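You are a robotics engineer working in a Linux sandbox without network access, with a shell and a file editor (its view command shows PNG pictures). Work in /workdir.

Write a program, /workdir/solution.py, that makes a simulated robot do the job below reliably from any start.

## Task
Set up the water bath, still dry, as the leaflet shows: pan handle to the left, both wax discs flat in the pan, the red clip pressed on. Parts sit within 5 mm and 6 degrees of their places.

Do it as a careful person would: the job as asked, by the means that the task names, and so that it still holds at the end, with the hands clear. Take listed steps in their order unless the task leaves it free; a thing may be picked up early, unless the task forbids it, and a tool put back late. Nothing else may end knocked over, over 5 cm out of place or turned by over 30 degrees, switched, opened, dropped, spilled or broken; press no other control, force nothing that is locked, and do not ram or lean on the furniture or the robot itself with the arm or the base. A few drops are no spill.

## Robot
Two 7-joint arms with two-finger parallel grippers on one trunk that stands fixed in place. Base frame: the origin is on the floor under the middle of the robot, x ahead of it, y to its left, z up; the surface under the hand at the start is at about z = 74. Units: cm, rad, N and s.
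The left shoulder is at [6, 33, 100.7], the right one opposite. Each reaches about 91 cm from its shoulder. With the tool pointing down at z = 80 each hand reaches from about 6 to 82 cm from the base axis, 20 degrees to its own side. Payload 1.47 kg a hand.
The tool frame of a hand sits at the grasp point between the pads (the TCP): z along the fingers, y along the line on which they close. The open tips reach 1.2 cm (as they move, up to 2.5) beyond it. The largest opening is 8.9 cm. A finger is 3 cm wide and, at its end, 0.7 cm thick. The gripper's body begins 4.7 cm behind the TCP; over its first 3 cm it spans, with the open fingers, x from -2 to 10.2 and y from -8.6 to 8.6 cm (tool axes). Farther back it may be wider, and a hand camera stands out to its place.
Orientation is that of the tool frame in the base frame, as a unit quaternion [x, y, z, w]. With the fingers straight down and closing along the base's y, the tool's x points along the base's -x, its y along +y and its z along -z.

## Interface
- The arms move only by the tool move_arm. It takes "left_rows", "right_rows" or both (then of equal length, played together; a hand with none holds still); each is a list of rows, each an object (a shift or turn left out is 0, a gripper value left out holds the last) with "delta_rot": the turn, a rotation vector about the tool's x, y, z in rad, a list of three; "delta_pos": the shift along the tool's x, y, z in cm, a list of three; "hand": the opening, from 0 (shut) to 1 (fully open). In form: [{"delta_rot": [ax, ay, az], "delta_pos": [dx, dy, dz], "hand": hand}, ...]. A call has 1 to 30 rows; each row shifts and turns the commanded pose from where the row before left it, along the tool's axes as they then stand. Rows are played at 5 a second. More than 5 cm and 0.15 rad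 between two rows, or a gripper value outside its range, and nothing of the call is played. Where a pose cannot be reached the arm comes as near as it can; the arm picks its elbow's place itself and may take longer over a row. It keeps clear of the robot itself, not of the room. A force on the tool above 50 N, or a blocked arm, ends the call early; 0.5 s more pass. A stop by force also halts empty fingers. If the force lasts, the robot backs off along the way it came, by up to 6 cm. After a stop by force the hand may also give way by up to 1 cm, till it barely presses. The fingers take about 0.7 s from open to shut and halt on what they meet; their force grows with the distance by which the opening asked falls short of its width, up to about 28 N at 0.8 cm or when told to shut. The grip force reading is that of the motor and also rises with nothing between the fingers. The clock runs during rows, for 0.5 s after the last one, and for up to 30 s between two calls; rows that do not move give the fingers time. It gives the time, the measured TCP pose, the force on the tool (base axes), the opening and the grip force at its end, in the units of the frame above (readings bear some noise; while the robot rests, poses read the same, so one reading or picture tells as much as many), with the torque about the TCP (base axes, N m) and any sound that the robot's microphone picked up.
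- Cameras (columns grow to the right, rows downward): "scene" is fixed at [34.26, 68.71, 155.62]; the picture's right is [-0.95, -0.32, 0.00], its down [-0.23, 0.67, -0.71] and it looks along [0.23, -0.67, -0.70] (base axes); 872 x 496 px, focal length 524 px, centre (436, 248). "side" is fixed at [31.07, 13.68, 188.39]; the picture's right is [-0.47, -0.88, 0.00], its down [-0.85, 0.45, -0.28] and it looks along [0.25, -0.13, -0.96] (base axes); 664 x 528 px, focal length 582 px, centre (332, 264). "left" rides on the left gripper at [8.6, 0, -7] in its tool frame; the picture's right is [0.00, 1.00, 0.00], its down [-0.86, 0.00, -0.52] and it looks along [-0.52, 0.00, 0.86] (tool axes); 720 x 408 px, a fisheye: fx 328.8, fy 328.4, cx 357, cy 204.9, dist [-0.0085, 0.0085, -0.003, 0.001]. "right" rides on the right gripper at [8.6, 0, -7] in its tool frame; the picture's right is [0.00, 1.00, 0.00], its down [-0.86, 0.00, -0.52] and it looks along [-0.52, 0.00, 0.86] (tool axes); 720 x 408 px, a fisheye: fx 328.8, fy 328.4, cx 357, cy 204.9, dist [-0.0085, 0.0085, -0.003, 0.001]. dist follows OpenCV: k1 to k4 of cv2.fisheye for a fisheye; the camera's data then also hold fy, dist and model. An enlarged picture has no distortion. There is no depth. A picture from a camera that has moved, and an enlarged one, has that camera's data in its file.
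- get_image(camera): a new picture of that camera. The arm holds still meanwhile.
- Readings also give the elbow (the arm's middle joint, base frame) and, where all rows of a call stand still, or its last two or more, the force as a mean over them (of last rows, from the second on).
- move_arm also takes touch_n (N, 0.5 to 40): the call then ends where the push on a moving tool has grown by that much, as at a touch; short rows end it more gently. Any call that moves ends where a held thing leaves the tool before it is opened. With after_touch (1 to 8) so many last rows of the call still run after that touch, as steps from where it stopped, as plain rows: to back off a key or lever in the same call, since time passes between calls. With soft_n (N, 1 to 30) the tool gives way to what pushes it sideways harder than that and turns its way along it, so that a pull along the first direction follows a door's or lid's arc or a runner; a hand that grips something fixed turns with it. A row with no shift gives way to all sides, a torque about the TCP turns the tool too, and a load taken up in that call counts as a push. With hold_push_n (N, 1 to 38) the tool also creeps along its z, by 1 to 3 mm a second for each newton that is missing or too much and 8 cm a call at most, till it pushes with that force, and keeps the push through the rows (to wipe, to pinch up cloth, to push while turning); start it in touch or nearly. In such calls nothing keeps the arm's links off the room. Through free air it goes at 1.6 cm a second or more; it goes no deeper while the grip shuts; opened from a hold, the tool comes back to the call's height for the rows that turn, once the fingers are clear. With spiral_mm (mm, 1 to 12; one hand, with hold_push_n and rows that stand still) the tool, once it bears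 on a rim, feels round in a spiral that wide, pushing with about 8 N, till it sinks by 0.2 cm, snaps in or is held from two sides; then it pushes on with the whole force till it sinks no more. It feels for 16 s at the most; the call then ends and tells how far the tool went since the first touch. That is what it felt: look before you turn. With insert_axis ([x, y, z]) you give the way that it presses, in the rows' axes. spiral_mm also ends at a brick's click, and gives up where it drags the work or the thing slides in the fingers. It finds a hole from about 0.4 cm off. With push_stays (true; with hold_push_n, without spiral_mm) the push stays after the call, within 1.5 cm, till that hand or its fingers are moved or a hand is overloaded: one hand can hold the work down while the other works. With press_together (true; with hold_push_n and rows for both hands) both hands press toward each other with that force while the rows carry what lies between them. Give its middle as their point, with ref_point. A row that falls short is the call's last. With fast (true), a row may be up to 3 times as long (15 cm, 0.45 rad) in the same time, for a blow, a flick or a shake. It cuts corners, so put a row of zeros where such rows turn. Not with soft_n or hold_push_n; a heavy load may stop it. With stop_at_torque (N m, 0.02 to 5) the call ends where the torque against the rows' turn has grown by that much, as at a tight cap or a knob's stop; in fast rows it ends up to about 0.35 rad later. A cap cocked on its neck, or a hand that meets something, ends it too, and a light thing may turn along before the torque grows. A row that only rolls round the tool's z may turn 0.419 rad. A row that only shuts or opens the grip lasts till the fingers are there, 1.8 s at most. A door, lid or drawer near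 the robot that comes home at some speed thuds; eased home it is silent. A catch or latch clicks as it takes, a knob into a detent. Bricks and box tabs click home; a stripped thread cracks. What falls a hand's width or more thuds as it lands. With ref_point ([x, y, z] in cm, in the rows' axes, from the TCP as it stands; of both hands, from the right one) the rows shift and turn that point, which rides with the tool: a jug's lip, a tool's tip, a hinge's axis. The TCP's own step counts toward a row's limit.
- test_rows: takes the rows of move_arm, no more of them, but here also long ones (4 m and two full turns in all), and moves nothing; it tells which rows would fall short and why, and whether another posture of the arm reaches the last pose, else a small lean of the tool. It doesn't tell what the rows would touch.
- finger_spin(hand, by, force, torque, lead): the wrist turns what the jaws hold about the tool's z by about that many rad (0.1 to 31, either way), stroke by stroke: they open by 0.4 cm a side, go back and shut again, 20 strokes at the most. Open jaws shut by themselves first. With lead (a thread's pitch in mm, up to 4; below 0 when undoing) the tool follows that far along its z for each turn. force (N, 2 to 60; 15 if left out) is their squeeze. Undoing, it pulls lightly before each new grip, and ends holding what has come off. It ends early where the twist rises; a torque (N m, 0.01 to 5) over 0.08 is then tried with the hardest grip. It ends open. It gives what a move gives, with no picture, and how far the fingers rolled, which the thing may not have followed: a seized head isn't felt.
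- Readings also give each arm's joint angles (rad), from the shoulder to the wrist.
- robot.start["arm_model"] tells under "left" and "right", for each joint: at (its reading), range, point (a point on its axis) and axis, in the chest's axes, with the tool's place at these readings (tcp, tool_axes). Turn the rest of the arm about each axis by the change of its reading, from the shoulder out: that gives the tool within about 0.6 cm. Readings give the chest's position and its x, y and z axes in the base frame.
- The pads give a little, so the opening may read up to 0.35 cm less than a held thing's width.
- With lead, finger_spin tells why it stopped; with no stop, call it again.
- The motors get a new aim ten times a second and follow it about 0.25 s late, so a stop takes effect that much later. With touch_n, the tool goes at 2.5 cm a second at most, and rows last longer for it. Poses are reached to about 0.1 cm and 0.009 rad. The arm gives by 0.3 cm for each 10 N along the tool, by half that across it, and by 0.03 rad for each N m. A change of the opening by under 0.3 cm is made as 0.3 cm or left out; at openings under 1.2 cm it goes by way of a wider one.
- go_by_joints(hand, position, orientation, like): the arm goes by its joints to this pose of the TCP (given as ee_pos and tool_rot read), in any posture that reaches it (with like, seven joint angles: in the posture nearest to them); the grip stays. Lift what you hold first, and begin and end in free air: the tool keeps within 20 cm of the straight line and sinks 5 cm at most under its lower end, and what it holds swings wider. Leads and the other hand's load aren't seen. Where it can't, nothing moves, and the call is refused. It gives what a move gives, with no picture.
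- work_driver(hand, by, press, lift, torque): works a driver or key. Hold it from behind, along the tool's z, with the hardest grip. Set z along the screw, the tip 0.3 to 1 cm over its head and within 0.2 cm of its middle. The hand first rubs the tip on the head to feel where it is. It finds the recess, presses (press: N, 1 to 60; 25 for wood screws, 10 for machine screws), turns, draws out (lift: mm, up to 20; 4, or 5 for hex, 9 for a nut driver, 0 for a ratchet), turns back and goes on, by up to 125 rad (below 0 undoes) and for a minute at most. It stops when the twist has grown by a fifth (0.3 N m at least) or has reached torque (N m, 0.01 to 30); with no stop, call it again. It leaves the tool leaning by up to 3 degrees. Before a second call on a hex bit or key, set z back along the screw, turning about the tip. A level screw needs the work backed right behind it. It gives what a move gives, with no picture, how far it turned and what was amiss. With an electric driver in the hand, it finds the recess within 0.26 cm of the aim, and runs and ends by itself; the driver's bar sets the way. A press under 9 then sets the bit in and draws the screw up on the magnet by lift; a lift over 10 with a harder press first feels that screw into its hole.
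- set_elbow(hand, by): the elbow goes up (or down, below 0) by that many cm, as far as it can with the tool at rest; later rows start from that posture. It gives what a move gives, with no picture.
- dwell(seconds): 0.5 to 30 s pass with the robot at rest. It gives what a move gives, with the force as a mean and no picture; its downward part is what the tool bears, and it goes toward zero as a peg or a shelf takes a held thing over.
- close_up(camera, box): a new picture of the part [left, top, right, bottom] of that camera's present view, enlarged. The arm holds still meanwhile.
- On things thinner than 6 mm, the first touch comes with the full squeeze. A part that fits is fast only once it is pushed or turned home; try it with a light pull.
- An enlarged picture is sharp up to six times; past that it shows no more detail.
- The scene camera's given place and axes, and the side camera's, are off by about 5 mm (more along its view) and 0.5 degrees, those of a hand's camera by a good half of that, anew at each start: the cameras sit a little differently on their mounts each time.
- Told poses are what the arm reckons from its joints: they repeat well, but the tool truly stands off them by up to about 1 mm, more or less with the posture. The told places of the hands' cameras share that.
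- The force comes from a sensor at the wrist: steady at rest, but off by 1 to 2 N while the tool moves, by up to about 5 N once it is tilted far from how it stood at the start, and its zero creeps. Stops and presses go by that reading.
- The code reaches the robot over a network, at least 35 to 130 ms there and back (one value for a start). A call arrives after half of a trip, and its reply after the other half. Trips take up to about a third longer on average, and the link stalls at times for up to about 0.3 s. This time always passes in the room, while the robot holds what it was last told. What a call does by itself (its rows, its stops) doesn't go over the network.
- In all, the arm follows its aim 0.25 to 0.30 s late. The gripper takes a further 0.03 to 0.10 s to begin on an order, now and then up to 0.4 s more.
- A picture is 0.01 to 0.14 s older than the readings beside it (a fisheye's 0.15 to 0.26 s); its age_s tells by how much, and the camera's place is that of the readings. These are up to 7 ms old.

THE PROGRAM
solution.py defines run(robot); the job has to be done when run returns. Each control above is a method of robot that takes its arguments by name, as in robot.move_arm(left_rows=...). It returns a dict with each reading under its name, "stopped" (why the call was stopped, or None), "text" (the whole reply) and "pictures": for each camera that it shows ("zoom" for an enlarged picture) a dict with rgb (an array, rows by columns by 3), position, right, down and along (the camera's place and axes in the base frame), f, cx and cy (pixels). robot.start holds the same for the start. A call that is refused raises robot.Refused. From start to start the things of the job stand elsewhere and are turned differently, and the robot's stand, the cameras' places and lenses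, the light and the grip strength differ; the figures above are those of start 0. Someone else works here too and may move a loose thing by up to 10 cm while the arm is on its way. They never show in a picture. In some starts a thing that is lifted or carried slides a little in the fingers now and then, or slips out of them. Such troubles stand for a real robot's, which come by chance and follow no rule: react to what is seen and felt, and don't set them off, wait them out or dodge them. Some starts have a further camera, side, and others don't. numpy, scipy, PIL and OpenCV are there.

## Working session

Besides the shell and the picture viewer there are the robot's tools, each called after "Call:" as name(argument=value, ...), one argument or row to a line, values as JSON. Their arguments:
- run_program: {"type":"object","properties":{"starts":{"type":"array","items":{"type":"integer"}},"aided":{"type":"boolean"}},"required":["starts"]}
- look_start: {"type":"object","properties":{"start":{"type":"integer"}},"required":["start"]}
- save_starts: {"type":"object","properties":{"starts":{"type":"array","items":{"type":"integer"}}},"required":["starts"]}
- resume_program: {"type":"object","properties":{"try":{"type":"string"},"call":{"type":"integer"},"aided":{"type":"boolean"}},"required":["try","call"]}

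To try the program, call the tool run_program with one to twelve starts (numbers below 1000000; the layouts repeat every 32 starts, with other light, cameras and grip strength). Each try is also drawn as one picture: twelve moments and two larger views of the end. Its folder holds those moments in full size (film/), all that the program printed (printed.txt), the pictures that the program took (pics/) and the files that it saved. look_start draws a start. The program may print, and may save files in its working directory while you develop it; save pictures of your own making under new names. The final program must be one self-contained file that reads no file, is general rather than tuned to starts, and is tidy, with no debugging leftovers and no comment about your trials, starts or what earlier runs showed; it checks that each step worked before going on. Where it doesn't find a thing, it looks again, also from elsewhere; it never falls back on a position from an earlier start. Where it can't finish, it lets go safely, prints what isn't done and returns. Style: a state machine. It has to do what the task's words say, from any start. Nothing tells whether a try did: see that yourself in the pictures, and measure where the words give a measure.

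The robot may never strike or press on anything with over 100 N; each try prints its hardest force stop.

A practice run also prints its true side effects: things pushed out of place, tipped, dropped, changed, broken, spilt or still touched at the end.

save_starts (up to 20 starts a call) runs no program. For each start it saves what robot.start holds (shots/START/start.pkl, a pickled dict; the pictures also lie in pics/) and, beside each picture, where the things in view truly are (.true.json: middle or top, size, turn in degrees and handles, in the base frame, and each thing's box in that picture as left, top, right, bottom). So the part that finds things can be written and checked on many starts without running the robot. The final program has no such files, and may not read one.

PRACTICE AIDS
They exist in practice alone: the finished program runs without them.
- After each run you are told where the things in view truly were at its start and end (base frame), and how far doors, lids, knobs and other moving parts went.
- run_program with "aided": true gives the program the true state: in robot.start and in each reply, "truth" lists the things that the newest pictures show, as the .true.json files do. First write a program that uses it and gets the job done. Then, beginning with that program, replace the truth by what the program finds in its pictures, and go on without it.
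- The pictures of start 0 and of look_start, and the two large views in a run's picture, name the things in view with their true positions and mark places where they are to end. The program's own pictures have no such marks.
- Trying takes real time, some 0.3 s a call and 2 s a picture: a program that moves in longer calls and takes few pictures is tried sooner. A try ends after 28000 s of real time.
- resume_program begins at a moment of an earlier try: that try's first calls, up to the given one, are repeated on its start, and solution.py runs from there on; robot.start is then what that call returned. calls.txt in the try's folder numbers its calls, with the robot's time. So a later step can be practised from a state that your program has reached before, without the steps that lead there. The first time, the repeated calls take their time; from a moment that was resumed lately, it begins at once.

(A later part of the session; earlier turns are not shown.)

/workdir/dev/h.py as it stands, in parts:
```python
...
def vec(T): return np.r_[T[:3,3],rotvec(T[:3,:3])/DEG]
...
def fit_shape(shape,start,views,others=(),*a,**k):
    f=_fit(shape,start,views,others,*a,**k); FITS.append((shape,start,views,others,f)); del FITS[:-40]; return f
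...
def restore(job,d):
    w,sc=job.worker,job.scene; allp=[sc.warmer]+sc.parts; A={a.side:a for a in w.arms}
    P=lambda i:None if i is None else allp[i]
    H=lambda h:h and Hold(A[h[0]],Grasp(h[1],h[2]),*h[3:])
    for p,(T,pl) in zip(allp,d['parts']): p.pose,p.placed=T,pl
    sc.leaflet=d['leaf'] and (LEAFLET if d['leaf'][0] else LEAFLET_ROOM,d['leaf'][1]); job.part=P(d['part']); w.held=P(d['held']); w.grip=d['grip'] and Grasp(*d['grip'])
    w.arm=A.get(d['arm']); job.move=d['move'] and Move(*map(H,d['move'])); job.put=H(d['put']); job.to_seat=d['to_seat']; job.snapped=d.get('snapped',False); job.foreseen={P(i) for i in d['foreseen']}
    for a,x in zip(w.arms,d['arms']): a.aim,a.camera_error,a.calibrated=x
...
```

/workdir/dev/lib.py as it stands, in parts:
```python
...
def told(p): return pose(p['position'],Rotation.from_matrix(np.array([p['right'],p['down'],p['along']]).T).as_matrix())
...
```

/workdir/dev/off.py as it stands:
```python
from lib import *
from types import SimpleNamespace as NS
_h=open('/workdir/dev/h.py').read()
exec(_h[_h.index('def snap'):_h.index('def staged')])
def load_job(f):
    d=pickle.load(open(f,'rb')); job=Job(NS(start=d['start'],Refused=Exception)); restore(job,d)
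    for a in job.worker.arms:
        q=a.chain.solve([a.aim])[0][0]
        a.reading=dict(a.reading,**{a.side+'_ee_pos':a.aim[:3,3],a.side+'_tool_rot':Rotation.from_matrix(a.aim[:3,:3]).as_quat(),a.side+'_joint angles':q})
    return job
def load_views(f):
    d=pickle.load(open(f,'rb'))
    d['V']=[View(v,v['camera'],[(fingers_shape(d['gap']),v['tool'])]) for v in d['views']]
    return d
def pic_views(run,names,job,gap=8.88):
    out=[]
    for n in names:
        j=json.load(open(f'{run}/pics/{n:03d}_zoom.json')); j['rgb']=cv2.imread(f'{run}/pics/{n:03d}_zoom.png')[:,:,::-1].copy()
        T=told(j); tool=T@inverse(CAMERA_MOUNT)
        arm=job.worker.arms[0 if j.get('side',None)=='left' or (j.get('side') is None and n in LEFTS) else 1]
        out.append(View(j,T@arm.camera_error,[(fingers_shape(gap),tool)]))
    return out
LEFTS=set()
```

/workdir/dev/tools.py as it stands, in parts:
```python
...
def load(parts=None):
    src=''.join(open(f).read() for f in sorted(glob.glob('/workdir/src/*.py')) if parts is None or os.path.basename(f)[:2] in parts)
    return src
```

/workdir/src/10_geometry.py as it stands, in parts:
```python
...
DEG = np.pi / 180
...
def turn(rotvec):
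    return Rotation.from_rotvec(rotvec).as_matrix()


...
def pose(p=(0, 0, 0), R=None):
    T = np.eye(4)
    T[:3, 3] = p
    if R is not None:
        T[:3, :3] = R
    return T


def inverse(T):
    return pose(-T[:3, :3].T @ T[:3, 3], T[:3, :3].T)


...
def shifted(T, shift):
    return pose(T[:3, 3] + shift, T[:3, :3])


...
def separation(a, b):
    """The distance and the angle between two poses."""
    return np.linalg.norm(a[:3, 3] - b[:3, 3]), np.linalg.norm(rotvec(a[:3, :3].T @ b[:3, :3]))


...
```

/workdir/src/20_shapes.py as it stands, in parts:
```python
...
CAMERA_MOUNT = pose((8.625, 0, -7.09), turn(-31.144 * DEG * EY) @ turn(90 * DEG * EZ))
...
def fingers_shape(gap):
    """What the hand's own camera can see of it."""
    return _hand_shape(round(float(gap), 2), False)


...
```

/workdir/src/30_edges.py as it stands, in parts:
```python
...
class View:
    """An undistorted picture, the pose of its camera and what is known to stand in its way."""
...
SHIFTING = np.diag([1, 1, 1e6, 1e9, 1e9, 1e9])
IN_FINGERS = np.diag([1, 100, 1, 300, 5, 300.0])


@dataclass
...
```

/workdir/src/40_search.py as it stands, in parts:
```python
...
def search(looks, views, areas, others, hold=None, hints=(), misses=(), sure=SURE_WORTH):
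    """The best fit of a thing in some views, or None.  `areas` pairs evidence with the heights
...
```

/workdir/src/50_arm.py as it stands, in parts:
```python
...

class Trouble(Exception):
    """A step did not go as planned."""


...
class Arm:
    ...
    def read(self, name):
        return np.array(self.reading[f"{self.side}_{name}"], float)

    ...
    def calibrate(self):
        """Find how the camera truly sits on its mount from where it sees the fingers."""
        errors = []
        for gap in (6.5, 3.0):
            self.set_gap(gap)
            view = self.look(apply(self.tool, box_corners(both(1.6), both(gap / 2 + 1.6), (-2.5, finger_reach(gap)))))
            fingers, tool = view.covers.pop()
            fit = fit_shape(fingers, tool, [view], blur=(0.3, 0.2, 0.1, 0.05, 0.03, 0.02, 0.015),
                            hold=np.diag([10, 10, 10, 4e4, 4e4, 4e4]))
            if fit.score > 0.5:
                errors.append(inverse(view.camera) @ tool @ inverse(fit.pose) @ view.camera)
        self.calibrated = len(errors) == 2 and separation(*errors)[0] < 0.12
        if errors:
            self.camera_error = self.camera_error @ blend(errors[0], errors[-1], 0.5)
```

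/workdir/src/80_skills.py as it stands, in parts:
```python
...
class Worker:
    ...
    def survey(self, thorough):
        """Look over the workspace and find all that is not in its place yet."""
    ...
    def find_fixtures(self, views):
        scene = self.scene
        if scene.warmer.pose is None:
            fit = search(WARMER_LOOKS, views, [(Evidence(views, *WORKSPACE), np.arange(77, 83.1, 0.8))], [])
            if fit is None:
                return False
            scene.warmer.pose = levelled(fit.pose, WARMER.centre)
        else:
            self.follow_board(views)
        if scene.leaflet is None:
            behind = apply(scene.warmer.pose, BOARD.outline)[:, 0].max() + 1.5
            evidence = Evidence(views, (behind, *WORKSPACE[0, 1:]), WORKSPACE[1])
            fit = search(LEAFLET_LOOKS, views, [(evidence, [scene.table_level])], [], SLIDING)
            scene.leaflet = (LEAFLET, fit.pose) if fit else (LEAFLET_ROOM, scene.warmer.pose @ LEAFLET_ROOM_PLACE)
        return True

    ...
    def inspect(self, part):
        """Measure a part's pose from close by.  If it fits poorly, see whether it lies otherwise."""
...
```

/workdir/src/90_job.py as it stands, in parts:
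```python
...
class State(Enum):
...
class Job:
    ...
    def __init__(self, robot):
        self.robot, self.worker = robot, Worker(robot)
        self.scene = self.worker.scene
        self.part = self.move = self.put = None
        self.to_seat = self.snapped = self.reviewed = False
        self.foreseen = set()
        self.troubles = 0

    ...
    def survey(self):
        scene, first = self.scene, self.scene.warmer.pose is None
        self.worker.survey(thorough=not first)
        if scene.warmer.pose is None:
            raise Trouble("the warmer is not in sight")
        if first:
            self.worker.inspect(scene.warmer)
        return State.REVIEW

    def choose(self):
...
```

View /workdir/tmp/a.jpg

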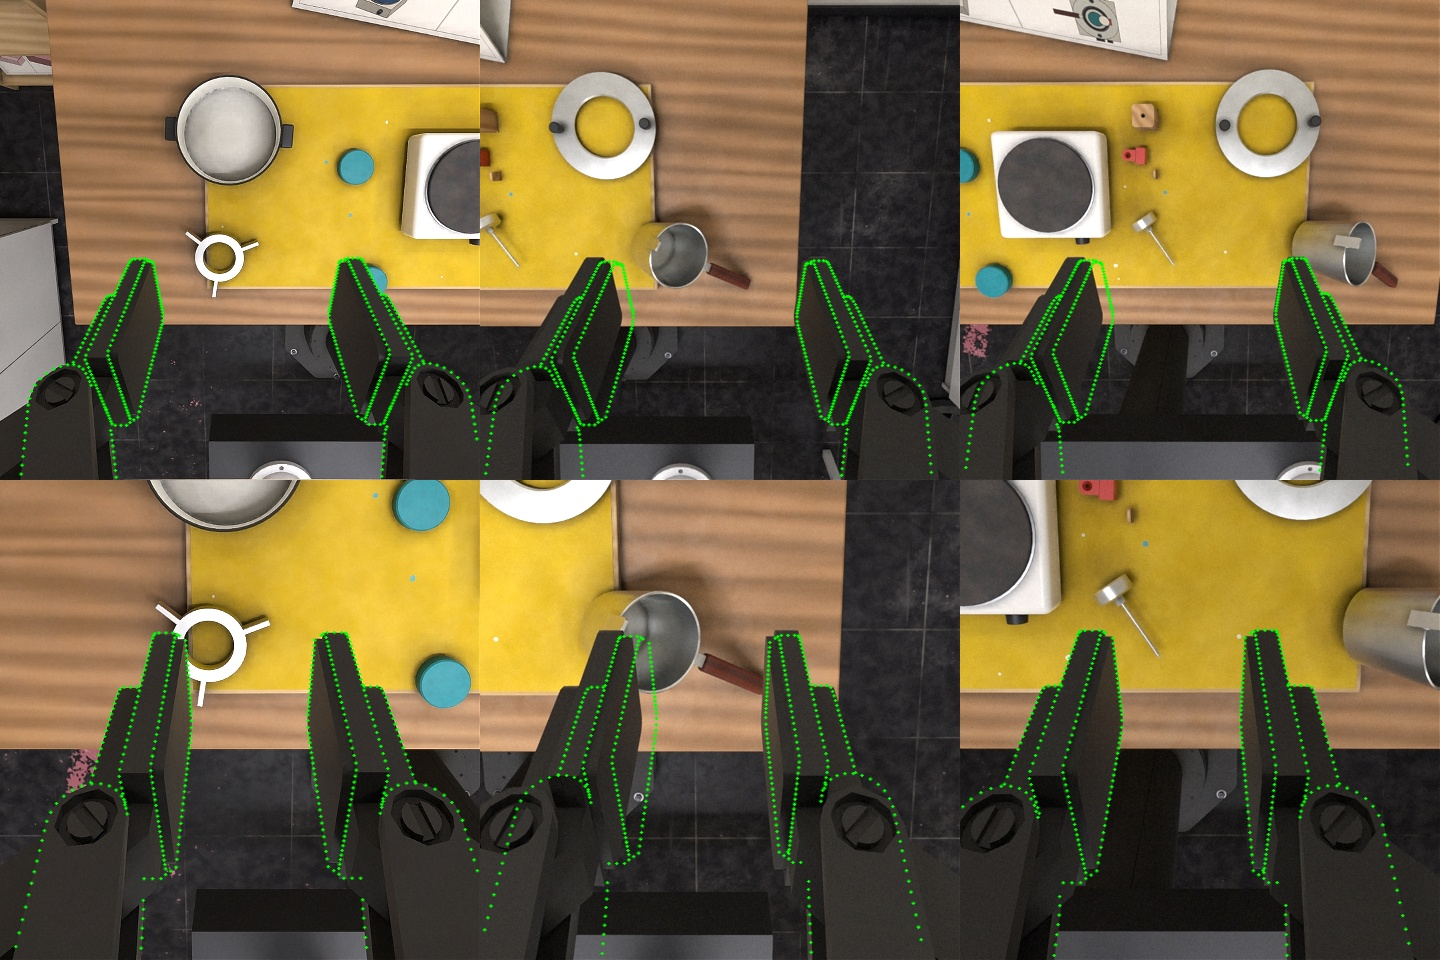

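```bash
cd /workdir && grep -h "cal \[" runs/0[34]*/dev.txt | sed 's/np.True_/T/g; s/array//g' | awk '!s[$0]++' | cut -c12-150 | head -60; cat > tmp/cal2.py <<'EOF'
import sys,glob,os; sys.path.insert(0,'dev')
from off import *
def getv(run,n):
    j=json.load(open(f'{run}/pics/{n:03d}_zoom.json')); j['rgb']=cv2.imread(f'{run}/pics/{n:03d}_zoom.png')[:,:,::-1].copy()
    return j
HOLD=np.diag([10, 10, 10, 4e4, 4e4, 4e4])
def cal(j,T,gap,mode):
    tool=T@inverse(CAMERA_MOUNT); v=View(j,T,[]); F=fingers_shape(gap)
    if mode==0: fits=[fit_shape(F,tool,[v],blur=(0.3, 0.2, 0.1, 0.05, 0.03, 0.02, 0.015),hold=HOLD)]
    else:
        starts=[shifted(tool,T[:3,:3]@s) for s in np.vstack([np.zeros(3)]+[k*np.diag([.5,.5,.8]) for k in (1,-1)])]
        fits=[fit_shape(F,s,[v],blur=(0.5,0.3, 0.2, 0.1, 0.05, 0.03, 0.02, 0.015)[2-mode:],hold=HOLD) for s in starts]
    f=max(fits,key=lambda f:f.score)
    return f,inverse(v.camera)@tool@inverse(f.pose)@v.camera
rng=np.random.default_rng(0)
for run,ns in (('runs/042_start81',((7,6.5),(11,3),(24,6.5),(27,3),(36,6.5),(39,3))),('runs/042_start64',((7,6.5),(11,3)))):
  for n,g in ns:
    j=getv(run,n); T=told(j); t=time.time(); f,E=cal(j,T,g,2); print(n,round(f.score,2),vec(E),round(time.time()-t,1))
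    true=T@E; ok=np.zeros(3)
    for k in range(12):
        P=true@pose(rng.normal(0,[.45,.45,.7]),turn(rng.normal(0,.3*DEG,3)))
        for m in range(3):
            f,E2=cal(j,P,g,m); ok[m]+=f.score>.5 and separation(P@E2,true)[0]<.12
    print('   ok of 12',ok)
EOF
timeout 560 python3 tmp/cal2.py
```

```text
 cal [(T, ([ 0.3 , -0.19, -0.07, -0.02,  0.1 ,  0.18])), (T, ([ 0.18, -0.11, -0.34,  0.12, -0.08, -0.13]))] []
 cal [(T, ([-0.11, -0.21, -0.1 ,  0.21, -0.12,  0.07])), (T, ([-0.21,  0.3 ,  0.16, -0.03, -0.19,  0.15]))] []
 cal [(T, ([-0.11, -0.21, -0.1 ,  0.21, -0.12,  0.07])), (T, ([-0.21,  0.3 ,  0.16, -0.03, -0.19,  0.15]))] ['clip']
 cal [(T, ([ 0.12, -0.01,  0.16, -0.01, -0.17, -0.06])), (T, ([ 0.  , -0.07, -0.21,  0.27,  0.08, -0.05]))] []
 cal [(T, ([-0.11, -0.21, -0.1 ,  0.21, -0.12,  0.07])), (T, ([-0.21,  0.3 ,  0.16, -0.03, -0.19,  0.16]))] []
 cal [(T, ([ 0.04, -0.08, -0.1 ,  0.01, -0.02,  0.17])), (T, ([ 0.08,  0.25,  0.62, -0.08,  0.09, -0.18]))] []
 cal [(T, ([ 0.04, -0.08, -0.1 ,  0.01, -0.02,  0.17])), (T, ([ 0.08,  0.25,  0.62, -0.08,  0.09, -0.18]))] ['thermometer']
 cal [(T, ([ 0.04, -0.08, -0.1 ,  0.01, -0.02,  0.17])), (T, ([ 0.08,  0.25,  0.62, -0.08,  0.09, -0.18]))] ['upper wax disc', 'thermometer
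 cal [(T, ([ 0.11, -0.19, -0.28,  0.11,  0.01, -0.  ])), (T, ([ 0.29,  0.13,  0.23,  0.12, -0.02,  0.04]))] []
 cal [(T, ([-0.24, -0.03, -0.12,  0.16,  0.09, -0.05])), (T, ([ 0.08, -0.06,  0.55,  0.  , -0.01,  0.09]))] []
 cal [(T, ([-0.24, -0.03, -0.12,  0.16,  0.09, -0.05])), (T, ([ 0.08, -0.06,  0.55,  0.  , -0.01,  0.09]))] ['pan']
 cal [(T, ([ 0.17,  0.1 , -0.08, -0.11,  0.01,  0.31])), (T, ([ 0.34, -0.18,  0.17,  0.21, -0.06, -0.11]))] []
 cal [(T, ([-0.22,  0.19, -0.52, -0.04, -0.13,  0.27])), (T, ([-0.17, -0.04,  0.3 , -0.13,  0.06, -0.16]))] []
 cal [(T, ([-0.27,  0.03, -0.11,  0.21, -0.25, -0.08])), (T, ([ 0.14,  0.17, -0.4 ,  0.15,  0.09, -0.08]))] []
 cal [(T, ([-0.07,  0.18,  0.17,  0.01,  0.14, -0.13])), (T, ([-0.3 ,  0.05, -0.12,  0.15, -0.06,  0.1 ]))] []
 cal [(T, ([ 0.14, -0.03,  0.01, -0.14,  0.13, -0.01])), (T, ([-0.24,  0.03,  1.15,  0.25,  0.01, -0.11]))] []
 cal [(T, ([-0.19,  0.35,  0.41,  0.23, -0.22,  0.16])), (T, ([-0.39,  0.01,  0.55, -0.06, -0.04,  0.01]))] []
 cal [(T, ([ 0.07, -0.2 ,  0.4 , -0.03,  0.05,  0.21])), (T, ([-0.09, -0.22, -0.11,  0.11, -0.33,  0.13]))] []
 cal [(T, ([ 0.08,  0.08,  0.39, -0.01, -0.09, -0.16])), (T, ([ 0.17,  0.33,  0.03, -0.08,  0.17, -0.06]))] []
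 cal [(T, ([-0.04,  0.17, -0.01, -0.01, -0.02,  0.01])), (T, ([-0.16,  0.24,  0.22,  0.28,  0.09,  0.07]))] []
 cal [(T, ([-0.1 ,  0.1 , -0.62,  0.11, -0.06,  0.09])), (T, ([-0.16,  0.19, -0.36, -0.07, -0.21,  0.26]))] []
 cal [(T, ([ 0.22,  0.3 , -0.26,  0.02,  0.15,  0.06])), (T, ([ 0.13, -0.26,  0.08,  0.04,  0.04,  0.06]))] []
 cal [(T, ([-0.06,  0.08,  0.08,  0.08, -0.02,  0.19])), (T, ([ 0.19,  0.12, -0.42, -0.1 , -0.1 , -0.2 ]))] []
 cal [(T, ([ 0.12, -0.02,  0.13,  0.2 , -0.06,  0.03])), (T, ([-0.09, -0.03,  0.32, -0.06, -0.12,  0.08]))] []
 cal [(T, ([-0.11,  0.06,  0.55,  0.  , -0.47, -0.24])), (T, ([ 0.15,  0.15,  0.49, -0.22,  0.02, -0.01]))] []
 cal [(T, ([-0.19,  0.35,  0.41,  0.24, -0.22,  0.17])), (T, ([-0.39,  0.01,  0.55, -0.07, -0.04, -0.  ]))] []
 cal [(T, ([ 0.08,  0.08,  0.39, -0.02, -0.1 , -0.15])), (T, ([ 0.17,  0.33,  0.03, -0.08,  0.16, -0.07]))] []
 cal [(T, ([-0.04,  0.17, -0.02, -0.01, -0.03,  0.01])), (T, ([-0.16,  0.24,  0.21,  0.29,  0.1 ,  0.08]))] []
 cal [(T, ([ 0.22,  0.3 , -0.26,  0.02,  0.15,  0.06])), (T, ([ 0.13, -0.26,  0.09,  0.05,  0.04,  0.06]))] []
 cal [(T, ([-0.06,  0.08,  0.08,  0.07, -0.03,  0.19])), (T, ([ 0.19,  0.12, -0.42, -0.1 , -0.11, -0.2 ]))] []
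 cal [(T, ([-0.16, -0.01,  0.11, -0.01, -0.04, -0.23])), (T, ([ 0.46, -0.05,  0.  ,  0.13, -0.11, -0.26]))] []
 cal [(T, ([ 0.  , -0.08,  0.08,  0.22, -0.08,  0.22])), (T, ([-0.01,  0.06,  0.79,  0.02, -0.02, -0.11]))] []
 cal [(T, ([-0.44,  0.04,  0.58,  0.35, -0.14, -0.01])), (T, ([-0.07,  0.31, -0.16, -0.09, -0.19,  0.28]))] []
 cal [(T, ([-0.12, -0.17,  0.19,  0.41, -0.04,  0.05])), (T, ([-0.15,  0.17, -0.21,  0.  , -0.02,  0.23]))] []
 cal [(T, ([ 0.06,  0.06,  0.56,  0.09,  0.12, -0.06])), (T, ([-0.1 , -0.41, -0.07,  0.08,  0.15, -0.02]))] []
 cal [(T, ([-0.14,  0.12, -0.13,  0.06,  0.08, -0.01])), (T, ([-0.08,  0.31,  0.13,  0.07, -0.02, -0.05]))] []
 cal [(T, ([-0.11,  0.06,  0.55, -0.01, -0.47, -0.25])), (T, ([ 0.15,  0.14,  0.49, -0.23,  0.02, -0.01]))] []
 cal [(T, ([-0.11,  0.06,  0.55, -0.01, -0.47, -0.25])), (T, ([ 0.15,  0.14,  0.49, -0.23,  0.02, -0.01]))] ['thermometer']
 cal [(T, ([ 0.17, -0.16,  0.09, -0.01, -0.19, -0.06])), (T, ([-0.17,  0.12, -0.25,  0.26,  0.28, -0.32]))] []
 cal [(T, ([-0.38,  0.29, -0.05,  0.13, -0.11,  0.26])), (T, ([-0.37,  0.18,  0.49,  0.14, -0.25, -0.21]))] []
 cal [(T, ([-0.38,  0.29, -0.05,  0.13, -0.13,  0.26])), (T, ([-0.38,  0.18,  0.48,  0.16, -0.25, -0.21]))] []
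 cal [(T, ([-0.  ,  0.02,  0.28, -0.07,  0.12,  0.27])), (T, ([-0.16,  0.19,  0.66, -0.15,  0.14, -0.02]))] []
 cal [(T, ([-0.02,  0.36, -0.18,  0.09, -0.28, -0.13])), (T, ([ 0.06,  0.04, -0.3 ,  0.05,  0.04, -0.38]))] []
 cal [(T, ([-0.08,  0.16,  0.44,  0.04,  0.11,  0.18])), (T, ([-0.02,  0.11, -0.06, -0.05, -0.14,  0.19]))] []
 cal [(T, ([-0.22,  0.15,  0.67, -0.01,  0.11,  0.37])), (T, ([ 0.31, -0.02,  0.36, -0.05,  0.06, -0.34]))] []
 cal [(T, ([ 0.12,  0.02,  0.45,  0.06, -0.05, -0.09])), (T, ([-0.09, -0.06,  0.1 ,  0.09, -0.14, -0.09]))] []
 cal [(T, ([-0.26,  0.33,  0.59,  0.06, -0.09,  0.22])), (T, ([-0.18, -0.07, -0.08, -0.05, -0.01,  0.35]))] []
 cal [(T, ([ 0.22, -0.21,  0.11,  0.07, -0.1 ,  0.08])), (T, ([ 0.14, -0.01,  0.27, -0.21,  0.22,  0.09]))] []
 cal [(T, ([-0.1 , -0.08,  0.02,  0.09, -0.2 , -0.07])), (T, ([-0.03,  0.24, -0.33, -0.07,  0.47,  0.23]))] []
 cal [(T, ([ 0.14, -0.23,  0.07,  0.12,  0.2 ,  0.14])), (T, ([-0.06,  0.09,  0.05,  0.1 ,  0.22,  0.03]))] []
 cal [(T, ([ 0.14, -0.23,  0.07,  0.12,  0.2 ,  0.14])), (T, ([-0.06,  0.09,  0.05,  0.1 ,  0.22,  0.03]))] ['upper wax disc']
 cal [(T, ([-0.17,  0.07, -0.25,  0.15,  0.16, -0.19])), (T, ([ 0.23,  0.  , -0.25, -0.11,  0.12, -0.08]))] []
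 cal [(T, ([-0.17,  0.07, -0.25,  0.15,  0.16, -0.19])), (T, ([ 0.23,  0.  , -0.25, -0.11,  0.12, -0.08]))] ['upper wax disc']
 cal [(T, ([-0.16, -0.09,  0.25, -0.19, -0.13, -0.13])), (T, ([ 0.25,  0.17,  0.66,  0.26, -0.12,  0.  ]))] []
 cal [(T, ([-0.05, -0.01,  0.71,  0.02,  0.18,  0.16])), (T, ([-0.25,  0.27, -0.48,  0.24, -0.13,  0.01]))] []
 cal [(T, ([-0.17,  0.05,  0.41,  0.17, -0.05,  0.2 ])), (False, ([0., 0., 0., 0., 0., 0.]))] []
7 0.72 [-0.169  0.048  0.387  0.166 -0.057  0.226] 0.4
   ok of 12 [0. 0. 0.]
11 0.81 [-0.171  0.058  0.393  0.21  -0.056  0.179] 0.4
   ok of 12 [0. 0. 0.]
24 0.7 [ 0.51   0.15   0.807  0.081 -0.049  0.064] 0.4
   ok of 12 [0. 0. 0.]
27 0.78 [ 0.513  0.167  0.81   0.18  -0.06   0.047] 0.4
   ok of 12 [0. 0. 0.]
36 0.68 [ 0.513  0.137  0.752  0.081 -0.053  0.079] 0.4
   ok of 12 [0. 0. 0.]
39 0.76 [ 0.52   0.116  0.726 -0.009 -0.058  0.085] 0.4
   ok of 12 [0. 0. 0.]
7 0.66 [-0.016  0.354 -0.186  0.05  -0.282 -0.106] 0.4
   ok of 12 [0. 0. 0.]
11 0.75 [-0.018  0.37  -0.186  0.143 -0.273 -0.146] 0.4
   ok of 12 [0. 0. 0.]
```

```bash
cd /workdir && python3 - <<'EOF'
s=open('tmp/cal2.py').read()
s=s.replace("def cal(j,T,gap,mode):\n    tool=T@inverse(CAMERA_MOUNT);","def cal(j,T,gap,mode):\n    tool=told(j)@inverse(CAMERA_MOUNT);")
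s=s.replace("ok=np.zeros(3)","ok=np.zeros(4)").replace("for m in range(3)","for m in range(4)")
s=s.replace("    else:\n        starts","    elif mode==3:\n        starts=[shifted(tool,T[:3,:3]@s) for s in itertools.product((0,-.5,.5),(0,-.5,.5),(0,-.9,.9))]\n        fits=[fit_shape(F,s,[v],blur=(0.3, 0.2, 0.1, 0.05, 0.03, 0.02, 0.015),hold=HOLD) for s in starts]\n    else:\n        starts")
open('tmp/cal2.py','w').write(s)
EOF
timeout 570 python3 tmp/cal2.py
```

```text
7 0.72 [-0.169  0.048  0.387  0.166 -0.057  0.226] 0.4
   ok of 12 [ 9. 12. 12. 12.]
11 0.81 [-0.171  0.058  0.393  0.21  -0.056  0.179] 0.4
   ok of 12 [10. 12. 12. 12.]
24 0.7 [ 0.51   0.15   0.807  0.081 -0.049  0.064] 0.4
   ok of 12 [ 8. 12. 12. 12.]
27 0.78 [ 0.513  0.167  0.81   0.18  -0.06   0.047] 0.4
   ok of 12 [ 5.  9. 10. 12.]
36 0.68 [ 0.513  0.137  0.752  0.081 -0.053  0.079] 0.4
   ok of 12 [ 9. 12. 12. 12.]
39 0.76 [ 0.52   0.116  0.726 -0.009 -0.058  0.085] 0.4
   ok of 12 [ 8. 11. 11. 12.]
7 0.66 [-0.016  0.354 -0.186  0.05  -0.282 -0.106] 0.4
   ok of 12 [11. 12. 12. 12.]
11 0.75 [-0.018  0.37  -0.186  0.143 -0.273 -0.146] 0.4
   ok of 12 [11. 11. 12. 12.]
```

```bash
cd /workdir && cp -r src tmp/src_bak6 && python3 - <<'EOF'
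import sys; sys.path.insert(0,'dev'); from ed import sub
sub('50','''            fit = fit_shape(fingers, tool, [view], blur=(0.3, 0.2, 0.1, 0.05, 0.03, 0.02, 0.015),
                            hold=np.diag([10, 10, 10, 4e4, 4e4, 4e4]))
''','''            starts = [shifted(tool, view.camera[:3, :3] @ shift) for shift in MOUNT_SHIFTS]
            fit = max((fit_shape(fingers, start, [view], blur=FINGER_BLUR, hold=ON_MOUNT) for start in starts),
                      key=lambda fit: fit.score)
''')
sub('50','''class Trouble(Exception):''','''MOUNT_SHIFTS = list(itertools.product((-0.5, 0, 0.5), (-0.5, 0, 0.5), (-0.9, 0, 0.9)))
FINGER_BLUR = (0.3, 0.2, 0.1, 0.05, 0.03, 0.02, 0.015)


class Trouble(Exception):''')
sub('30','''IN_FINGERS = np.diag([1, 100, 1, 300, 5, 300.0])
''','''IN_FINGERS = np.diag([1, 100, 1, 300, 5, 300.0])
ON_MOUNT = np.diag([10, 10, 10, 4e4, 4e4, 4e4])
''')
sub('80','''        if scene.warmer.pose is None:
            fit = search(''','''        if scene.warmer.pose is None or scene.warmer.misses:
            fit = search(''')
sub('90','''        scene, first = self.scene, self.scene.warmer.pose is None
        self.worker.survey(thorough=not first)
        if scene.warmer.pose is None:
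            raise Trouble("the warmer is not in sight")
        if first:
            self.worker.inspect(scene.warmer)
        return State.REVIEW
''','''        """Find everything that is loose, and measure the warmer, on which all else is centred."""
        warmer = self.scene.warmer
        self.worker.survey(thorough=self.troubles > 0)
        if warmer.pose is None:
            raise Trouble("the warmer is not in sight")
        if not self.measured:
            self.worker.inspect(warmer)
            self.measured, warmer.misses = True, []
        return State.REVIEW
''')
sub('90','''self.to_seat = self.snapped = self.reviewed = False''','''self.measured = self.to_seat = self.snapped = self.reviewed = False''')
s=open('dev/h.py').read()
s=s.replace("job.snapped=d.get('snapped',False);","job.snapped=d.get('snapped',False); job.measured=d['parts'][0][0] is not None;")
open('dev/h.py','w').write(s)
EOF
grep -n "FAULT" runs/042_start64/dev.txt; awk '/PICK clip/{f=1} f' runs/042_start64/dev.txt | cut -c1-175 | head -120; cat runs/042_start64/printed.txt | head -40
```

```text
1:  * FAULTS [('pot', 7), ('clip', 20)]
#43 t74 w124 cpu20 PICK clip
  #46 glance clip 0.87 [0.87] 223 d [ 0.03  0.05 -0.   -0.   -0.    0.29] at [ 62.44 -22.68  75.37] tilt 0.0 hd -18.1
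  #53 measure_grip clip 0.9 [0.9] 141 d [-0.11 -0.08 -0.1  -1.73  0.79  0.53] at [ 62.42 -22.51  81.34] tilt 2.0 hd -18.9
#53 t91 w143 cpu21 SET_DOWN clip
   #57 move_arm stop: stopped in row 10 (right hand): touch [] [0.  0.1 2. ]
#59 t110 w166 cpu21 CHOOSE clip
#59 t110 w168 cpu21 CHECK pot
  #67 inspect pot 0.81 [0.81 0.81] 421 d [ 0.03  0.07 -0.05 -0.    0.    0.12] at [67.82 28.01 75.29] tilt 0.0 hd 166.9
#67 t132 w185 cpu22 PLAN pot
  plan True 0.0 l w0.44 g2.0 c0.0 sl0 at[72.56 33.08 81.  ] cam-43 -> l w0.44 g1.1 c0.0 sl0 at[56.87 -3.62 86.69] cam60
#67 t132 w186 cpu23 PICK pot
  #70 glance pot 0.79 [0.79] 185 d [ 0.03  0.04  0.   -0.    0.   -0.1 ] at [67.85 28.05 75.29] tilt 0.0 hd 166.8
  #77 measure_grip pot 0.72 [0.72] 152 d [-0.01 -0.05 -0.07 -0.3  -0.48  0.62] at [67.89 27.98 79.73] tilt 0.5 hd 167.3
#77 t146 w201 cpu24 CARRY pot
  * DROP pot [-32.   5.   5.]
  !! Trouble('the left arm let it fall') [(array([-0.06,  0.75,  0.15,  1.29, -0.11,  1.11, -0.53]), array([71.43, 30.42, 85.74]))]
#80 t150 w205 cpu24 RECOVER pot
#82 t154 w207 cpu24 SURVEY pot
  leaf True cal [(np.True_, array([-0.02,  0.36, -0.18,  0.09, -0.28, -0.13])), (np.True_, array([ 0.06,  0.04, -0.3 ,  0.05,  0.04, -0.38]))] []
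#101 t177 w235 cpu29 REVIEW pot
#101 t177 w235 cpu29 CHOOSE pot
#101 t177 w242 cpu32 CHECK pot
  #109 inspect pot 0.79 [0.83 0.75] 425 d [ 0.02  0.11  0.02 -0.    0.    0.01] at [67.79 25.09 75.25] tilt 0.0 hd 175.0
#109 t203 w259 cpu33 PLAN pot
  plan True 0.0 l w0.44 g2.0 c0.0 sl0 at[60.87 25.69 80.97] cam85 -> l w0.44 g1.1 c0.0 sl0 at[62.89 -0.16 86.69] cam-0
#109 t203 w259 cpu33 PICK pot
  #112 glance pot 0.81 [0.81] 179 d [ 0.03  0.01  0.   -0.   -0.    0.1 ] at [67.81 25.1  75.25] tilt 0.0 hd 175.1
  #119 measure_grip pot 0.71 [0.71] 150 d [-0.06 -0.05 -0.02 -0.09  0.05 -0.62] at [67.72 25.04 79.65] tilt 0.4 hd 174.3
#119 t217 w275 cpu34 CARRY pot
  #122 measure_grip pot 0.76 [0.76] 153 d [ 0.01 -0.01 -0.04 -0.21 -0.61  0.11] at [62.99 -7.06 82.96] tilt 0.9 hd 90.1
  #124 glance warmer 0.9 [0.9] 58 d [ 0.03  0.2  -0.   -0.    0.    0.  ] at [62.91 -6.89 75.23] tilt 0.0 hd -90.1
#125 t225 w287 cpu34 PLACE pot
  #128 measure_grip pot 0.76 [0.76] 153 d [ 0.   -0.01 -0.01  0.   -0.    0.02] at [62.78 -6.87 81.9 ] tilt 0.3 hd 89.8
   #129 move_arm stop: stopped in row 12 (left hand): touch [] [-0.2 -0.2 -1.4]
#132 t236 w302 cpu35 CHECK pot
  #138 inspect pot 0.89 [0.92 0.86] 401 d [-0.09 -0.    0.07 -0.07  0.1  -0.28] at [62.89 -6.82 81.05] tilt 0.0 hd 89.6
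  err [-0.07 -0.02  0.07] [0.11 0.34]
#138 t243 w308 cpu35 CHOOSE pot
#138 t243 w308 cpu35 CHECK trivet
  #144 inspect trivet 0.81 [0.81 0.82] 622 d [ 0.05  0.09  0.12 -0.    0.   -0.11] at [50.52 27.21 75.35] tilt 0.0 hd 93.5
#144 t255 w319 cpu36 PLAN trivet
  plan True 0.8 l w7.58 g8.9 c0.1 sl8 at[50.48 27.96 77.42] cam-87 -> l w7.58 g8.3 c0.5 sl8 at[62.25 -6.48 83.89] cam-30
#144 t255 w321 cpu37 PICK trivet
  #147 glance trivet 0.85 [0.85] 294 d [ 0.03  0.03 -0.    0.    0.    0.03] at [50.55 27.24 75.35] tilt 0.0 hd 93.5
  #154 measure_grip trivet 0.82 [0.82] 278 d [ 0.03 -0.   -0.04  0.07  0.16  0.11] at [50.42 27.94 79.75] tilt 0.3 hd 93.6
#154 t269 w336 cpu38 CARRY trivet
  #157 measure_grip trivet 0.76 [0.76] 278 d [-0.    0.    0.    0.01  0.01 -0.13] at [62.85 -6.88 89.17] tilt 0.2 hd 149.6
  #159 glance pot 0.87 [0.87] 103 d [-0.02 -0.   -0.   -0.    0.   -0.  ] at [62.87 -6.82 81.05] tilt 0.0 hd 89.6
#160 t277 w349 cpu39 PLACE trivet
  #164 measure_grip trivet 0.84 [0.84] 278 d [ 0.    0.    0.01  0.02 -0.24  0.05] at [62.77 -6.75 82.59] tilt 0.2 hd 150.1
#167 t296 w372 cpu40 CHECK trivet
  #175 inspect trivet 0.8 [0.79 0.81] 551 d [-0.07  0.    0.04 -0.14 -0.09 -0.11] at [62.87 -6.87 81.56] tilt 0.0 hd 150.1
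  err [ 0.01 -0.02  0.04] [0.05 0.15]
#175 t308 w383 cpu41 CHOOSE trivet
#175 t308 w383 cpu41 CHECK collar
  #184 inspect collar 0.82 [0.84 0.8 ] 541 d [0.03 0.   0.03 0.   0.   0.12] at [ 70.92 -41.24  75.26] tilt 0.0 hd 102.6
#184 t327 w398 cpu41 PLAN collar
  plan True 0.0 r w3.49 g5.1 c0.0 sl0 at[ 69.64 -35.53  77.9 ] cam13 -> r w3.49 g4.2 c0.0 sl0 at[62.9  -1.01 89.02] cam-0
#184 t327 w399 cpu42 PICK collar
  #187 glance collar 0.6 [0.6] 230 d [-0.01 -0.05  0.   -0.    0.   -0.08] at [ 70.91 -41.29  75.26] tilt 0.0 hd 102.5
  #194 measure_grip collar 0.81 [0.81] 203 d [-0.04 -0.05 -0.01 -0.26  0.14 -0.41] at [ 70.78 -41.27  79.77] tilt 0.3 hd 101.8
#194 t342 w414 cpu42 CARRY collar
  #197 measure_grip collar 0.79 [0.79] 204 d [-0.02  0.02 -0.01  0.08 -0.09 -0.12] at [62.77 -6.8  88.92] tilt 0.0 hd 90.1
  #199 glance pot 0.7 [0.7] 85 d [-0.03 -0.05  0.   -0.    0.    0.  ] at [62.83 -6.87 81.05] tilt 0.0 hd 89.6
#200 t349 w428 cpu43 PLACE collar
  #203 measure_grip collar 0.81 [0.81] 205 d [-0.01  0.   -0.01  0.06  0.05 -0.06] at [62.81 -6.82 87.38] tilt 0.1 hd 90.0
   #204 move_arm stop: stopped in row 11 (right hand): touch [] [-0.1  0.8  0.8]
#207 t360 w447 cpu44 CHECK collar
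  #213 inspect collar 0.79 [0.79 0.8 ] 541 d [-0.09  0.   -0.03  0.11  0.02  0.13] at [62.8  -6.84 86.35] tilt 0.0 hd 90.1
  err [-0.05 -0.07 -0.03] [0.09 0.19]
#213 t369 w458 cpu44 CHOOSE collar
#213 t369 w458 cpu44 CHECK pan
  #219 inspect pan 0.76 [0.77 0.76] 1104 d [-0.03 -0.02  0.12 -0.    0.    0.07] at [ 53.91 -45.    75.35] tilt 0.0 hd -83.1
#219 t382 w472 cpu45 PLAN pan
  plan True 0.5 r w0.6 g2.2 c0.4 sl4 at[ 50.54 -47.53  83.57] cam-53 -> r w0.6 g1.3 c0.1 sl4 at[59.21 -8.96 91.27] cam-60
#219 t382 w475 cpu47 PICK pan
  #222 glance pan 0.77 [0.77] 509 d [ 0.01  0.    0.   -0.    0.   -0.05] at [ 53.92 -45.    75.35] tilt 0.0 hd -83.1
  #229 measure_grip pan 0.73 [0.73] 355 d [-0.14 -0.11 -0.06 -0.18  0.41  1.73] at [ 53.36 -45.23  81.3 ] tilt 0.3 hd -81.3
#229 t397 w490 cpu48 CARRY pan
  #232 measure_grip pan 0.72 [0.72] 355 d [-0.    0.    0.    0.12 -0.02  0.06] at [62.85 -6.8  89.3 ] tilt 0.1 hd -89.9
  #234 glance collar 0.75 [0.75] 158 d [ 0.01  0.03  0.   -0.    0.   -0.  ] at [62.81 -6.81 86.35] tilt 0.0 hd 90.1
#235 t406 w504 cpu49 PLACE pan
  #239 measure_grip pan 0.73 [0.73] 323 d [-0.   -0.   -0.    0.06 -0.14  0.02] at [62.75 -6.91 83.94] tilt 0.3 hd -90.4
   #240 move_arm stop: stopped in row 11 (right hand): touch [] [0.3 0.7 0.2]
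#243 t424 w530 cpu50 CHECK pan
  #249 inspect pan 0.71 [0.74 0.68] 1005 d [-0.09  0.02  0.03 -0.25  0.05 -0.06] at [62.85 -6.71 83.08] tilt 0.0 hd -89.9
  err [-0.14 -0.01  0.03] [0.15 0.2 ]
#249 t438 w545 cpu51 CHOOSE pan
#249 t438 w545 cpu51 CHECK lower wax disc
  #257 inspect lower wax disc 0.82 [0.83 0.81] 254 d [ 0.05  0.1   0.12 -0.    0.    0.  ] at [62.11 10.41 75.35] tilt 0.0 hd -90.0
#257 t457 w562 cpu52 PLAN lower wax disc
  plan True 1.6 l w5.18 g6.8 c1.1 sl8 at[62.2  10.62 78.12] cam-113 -> l w5.18 g5.9 c0.3 sl8 at[62.7  -6.66 93.54] cam-38
#257 t457 w566 cpu54 PICK lower wax disc
  #261 glance lower wax disc 0.84 [0.84] 123 d [ 0.    0.01 -0.   -0.    0.    0.  ] at [62.12 10.42 75.35] tilt 0.0 hd -90.0
  #268 measure_grip lower wax disc 0.83 [0.83] 110 d [ 0.07 -0.    0.   -0.11 -0.2  -0.02] at [62.66 11.82 85.73] tilt 0.5 hd -90.4
#268 t481 w587 cpu54 CARRY lower wax disc
  #271 measure_grip lower wax disc 0.8 [0.8] 116 d [-0.01 -0.    0.01  0.08 -0.04  0.01] at [62.93 -6.73 93.85] tilt 0.4 hd -15.1
  #273 glance pan 0.77 [0.77] 288 d [0.06 0.09 0.   0.   0.   0.  ] at [62.92 -6.62 83.08] tilt 0.0 hd -89.9
#274 t489 w600 cpu55 PLACE lower wax disc
#277 t497 w609 cpu55 CHECK lower wax disc
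  #283 inspect lower wax disc 0.91 [0.89 0.92] 228 d [-0.19 -0.07  0.15  0.24 -0.09 -0.  ] at [62.68 -6.8  83.58] tilt 0.0 hd -14.6
  err [ 0.04 -0.23  0.15] [0.28 0.  ]
#283 t503 w616 cpu56 CHOOSE lower wax disc
#283 t503 w616 cpu56 CHECK upper wax disc
  #289 inspect upper wax disc 0.8 [0.86 0.75] 255 d [ 0.04  0.11  0.16 -0.   -0.   -0.  ] at [49.14 10.53 75.39] tilt 0.0 hd 0.0
#289 t514 w625 cpu57 PLAN upper wax disc
  plan True 0.2 r w5.18 g6.8 c0.0 sl0 at[49.14 10.53 77.98] cam90 -> r w5.18 g5.9 c0.2 sl0 at[62.91 -6.76 93.37] cam90
#289 t514 w626 cpu57 PICK upper wax disc
  #293 glance upper wax disc 0.71 [0.71] 127 d [-0.01 -0.07 -0.    0.    0.    0.  ] at [49.13 10.46 75.39] tilt 0.0 hd 0.0
  #300 measure_grip upper wax disc 0.79 [0.79] 119 d [ 0.12  0.01 -0.16  0.15  0.3  -0.  ] at [49.04 10.37 79.78] tilt 0.1 hd -0.2
#300 t536 w648 cpu58 CARRY upper wax disc
  #303 measure_grip upper wax disc 0.77 [0.77] 119 d [-0.01 -0.    0.01 -0.03 -0.01 -0.  ] at [62.81 -6.67 93.9 ] tilt 0.1 hd 0.0
  #305 glance pan 0.75 [0.75] 297 d [-0.06 -0.15  0.    0.    0.   -0.  ] at [62.85 -6.77 83.08] tilt 0.0 hd -89.9
#306 t543 w659 cpu59 PLACE upper wax disc
#309 t551 w667 cpu59 CHECK upper wax disc
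  #316 inspect upper wax disc 0.82 [0.83 0.8 ] 248 d [-0.68  0.3   0.06  0.04  0.2   0.  ] at [62.18 -6.53 85.09] tilt 0.0 hd -0.0
  err [-0.3  -0.7   0.06] [0.76 0.  ]
#316 t562 w679 cpu61 CHOOSE upper wax disc
#316 t562 w679 cpu61 NUDGE upper wax disc
   #319 move_arm stop: stopped in row 6 (right hand): touch [] [-0.2  0.6  0.7]
carry: the left arm let it fall
carry: the right arm let it fall
pick: the fingers missed the clip
drag: the clip cannot be grasped where it lies
Not done: the clip is not in place; the thermometer is not in place
```

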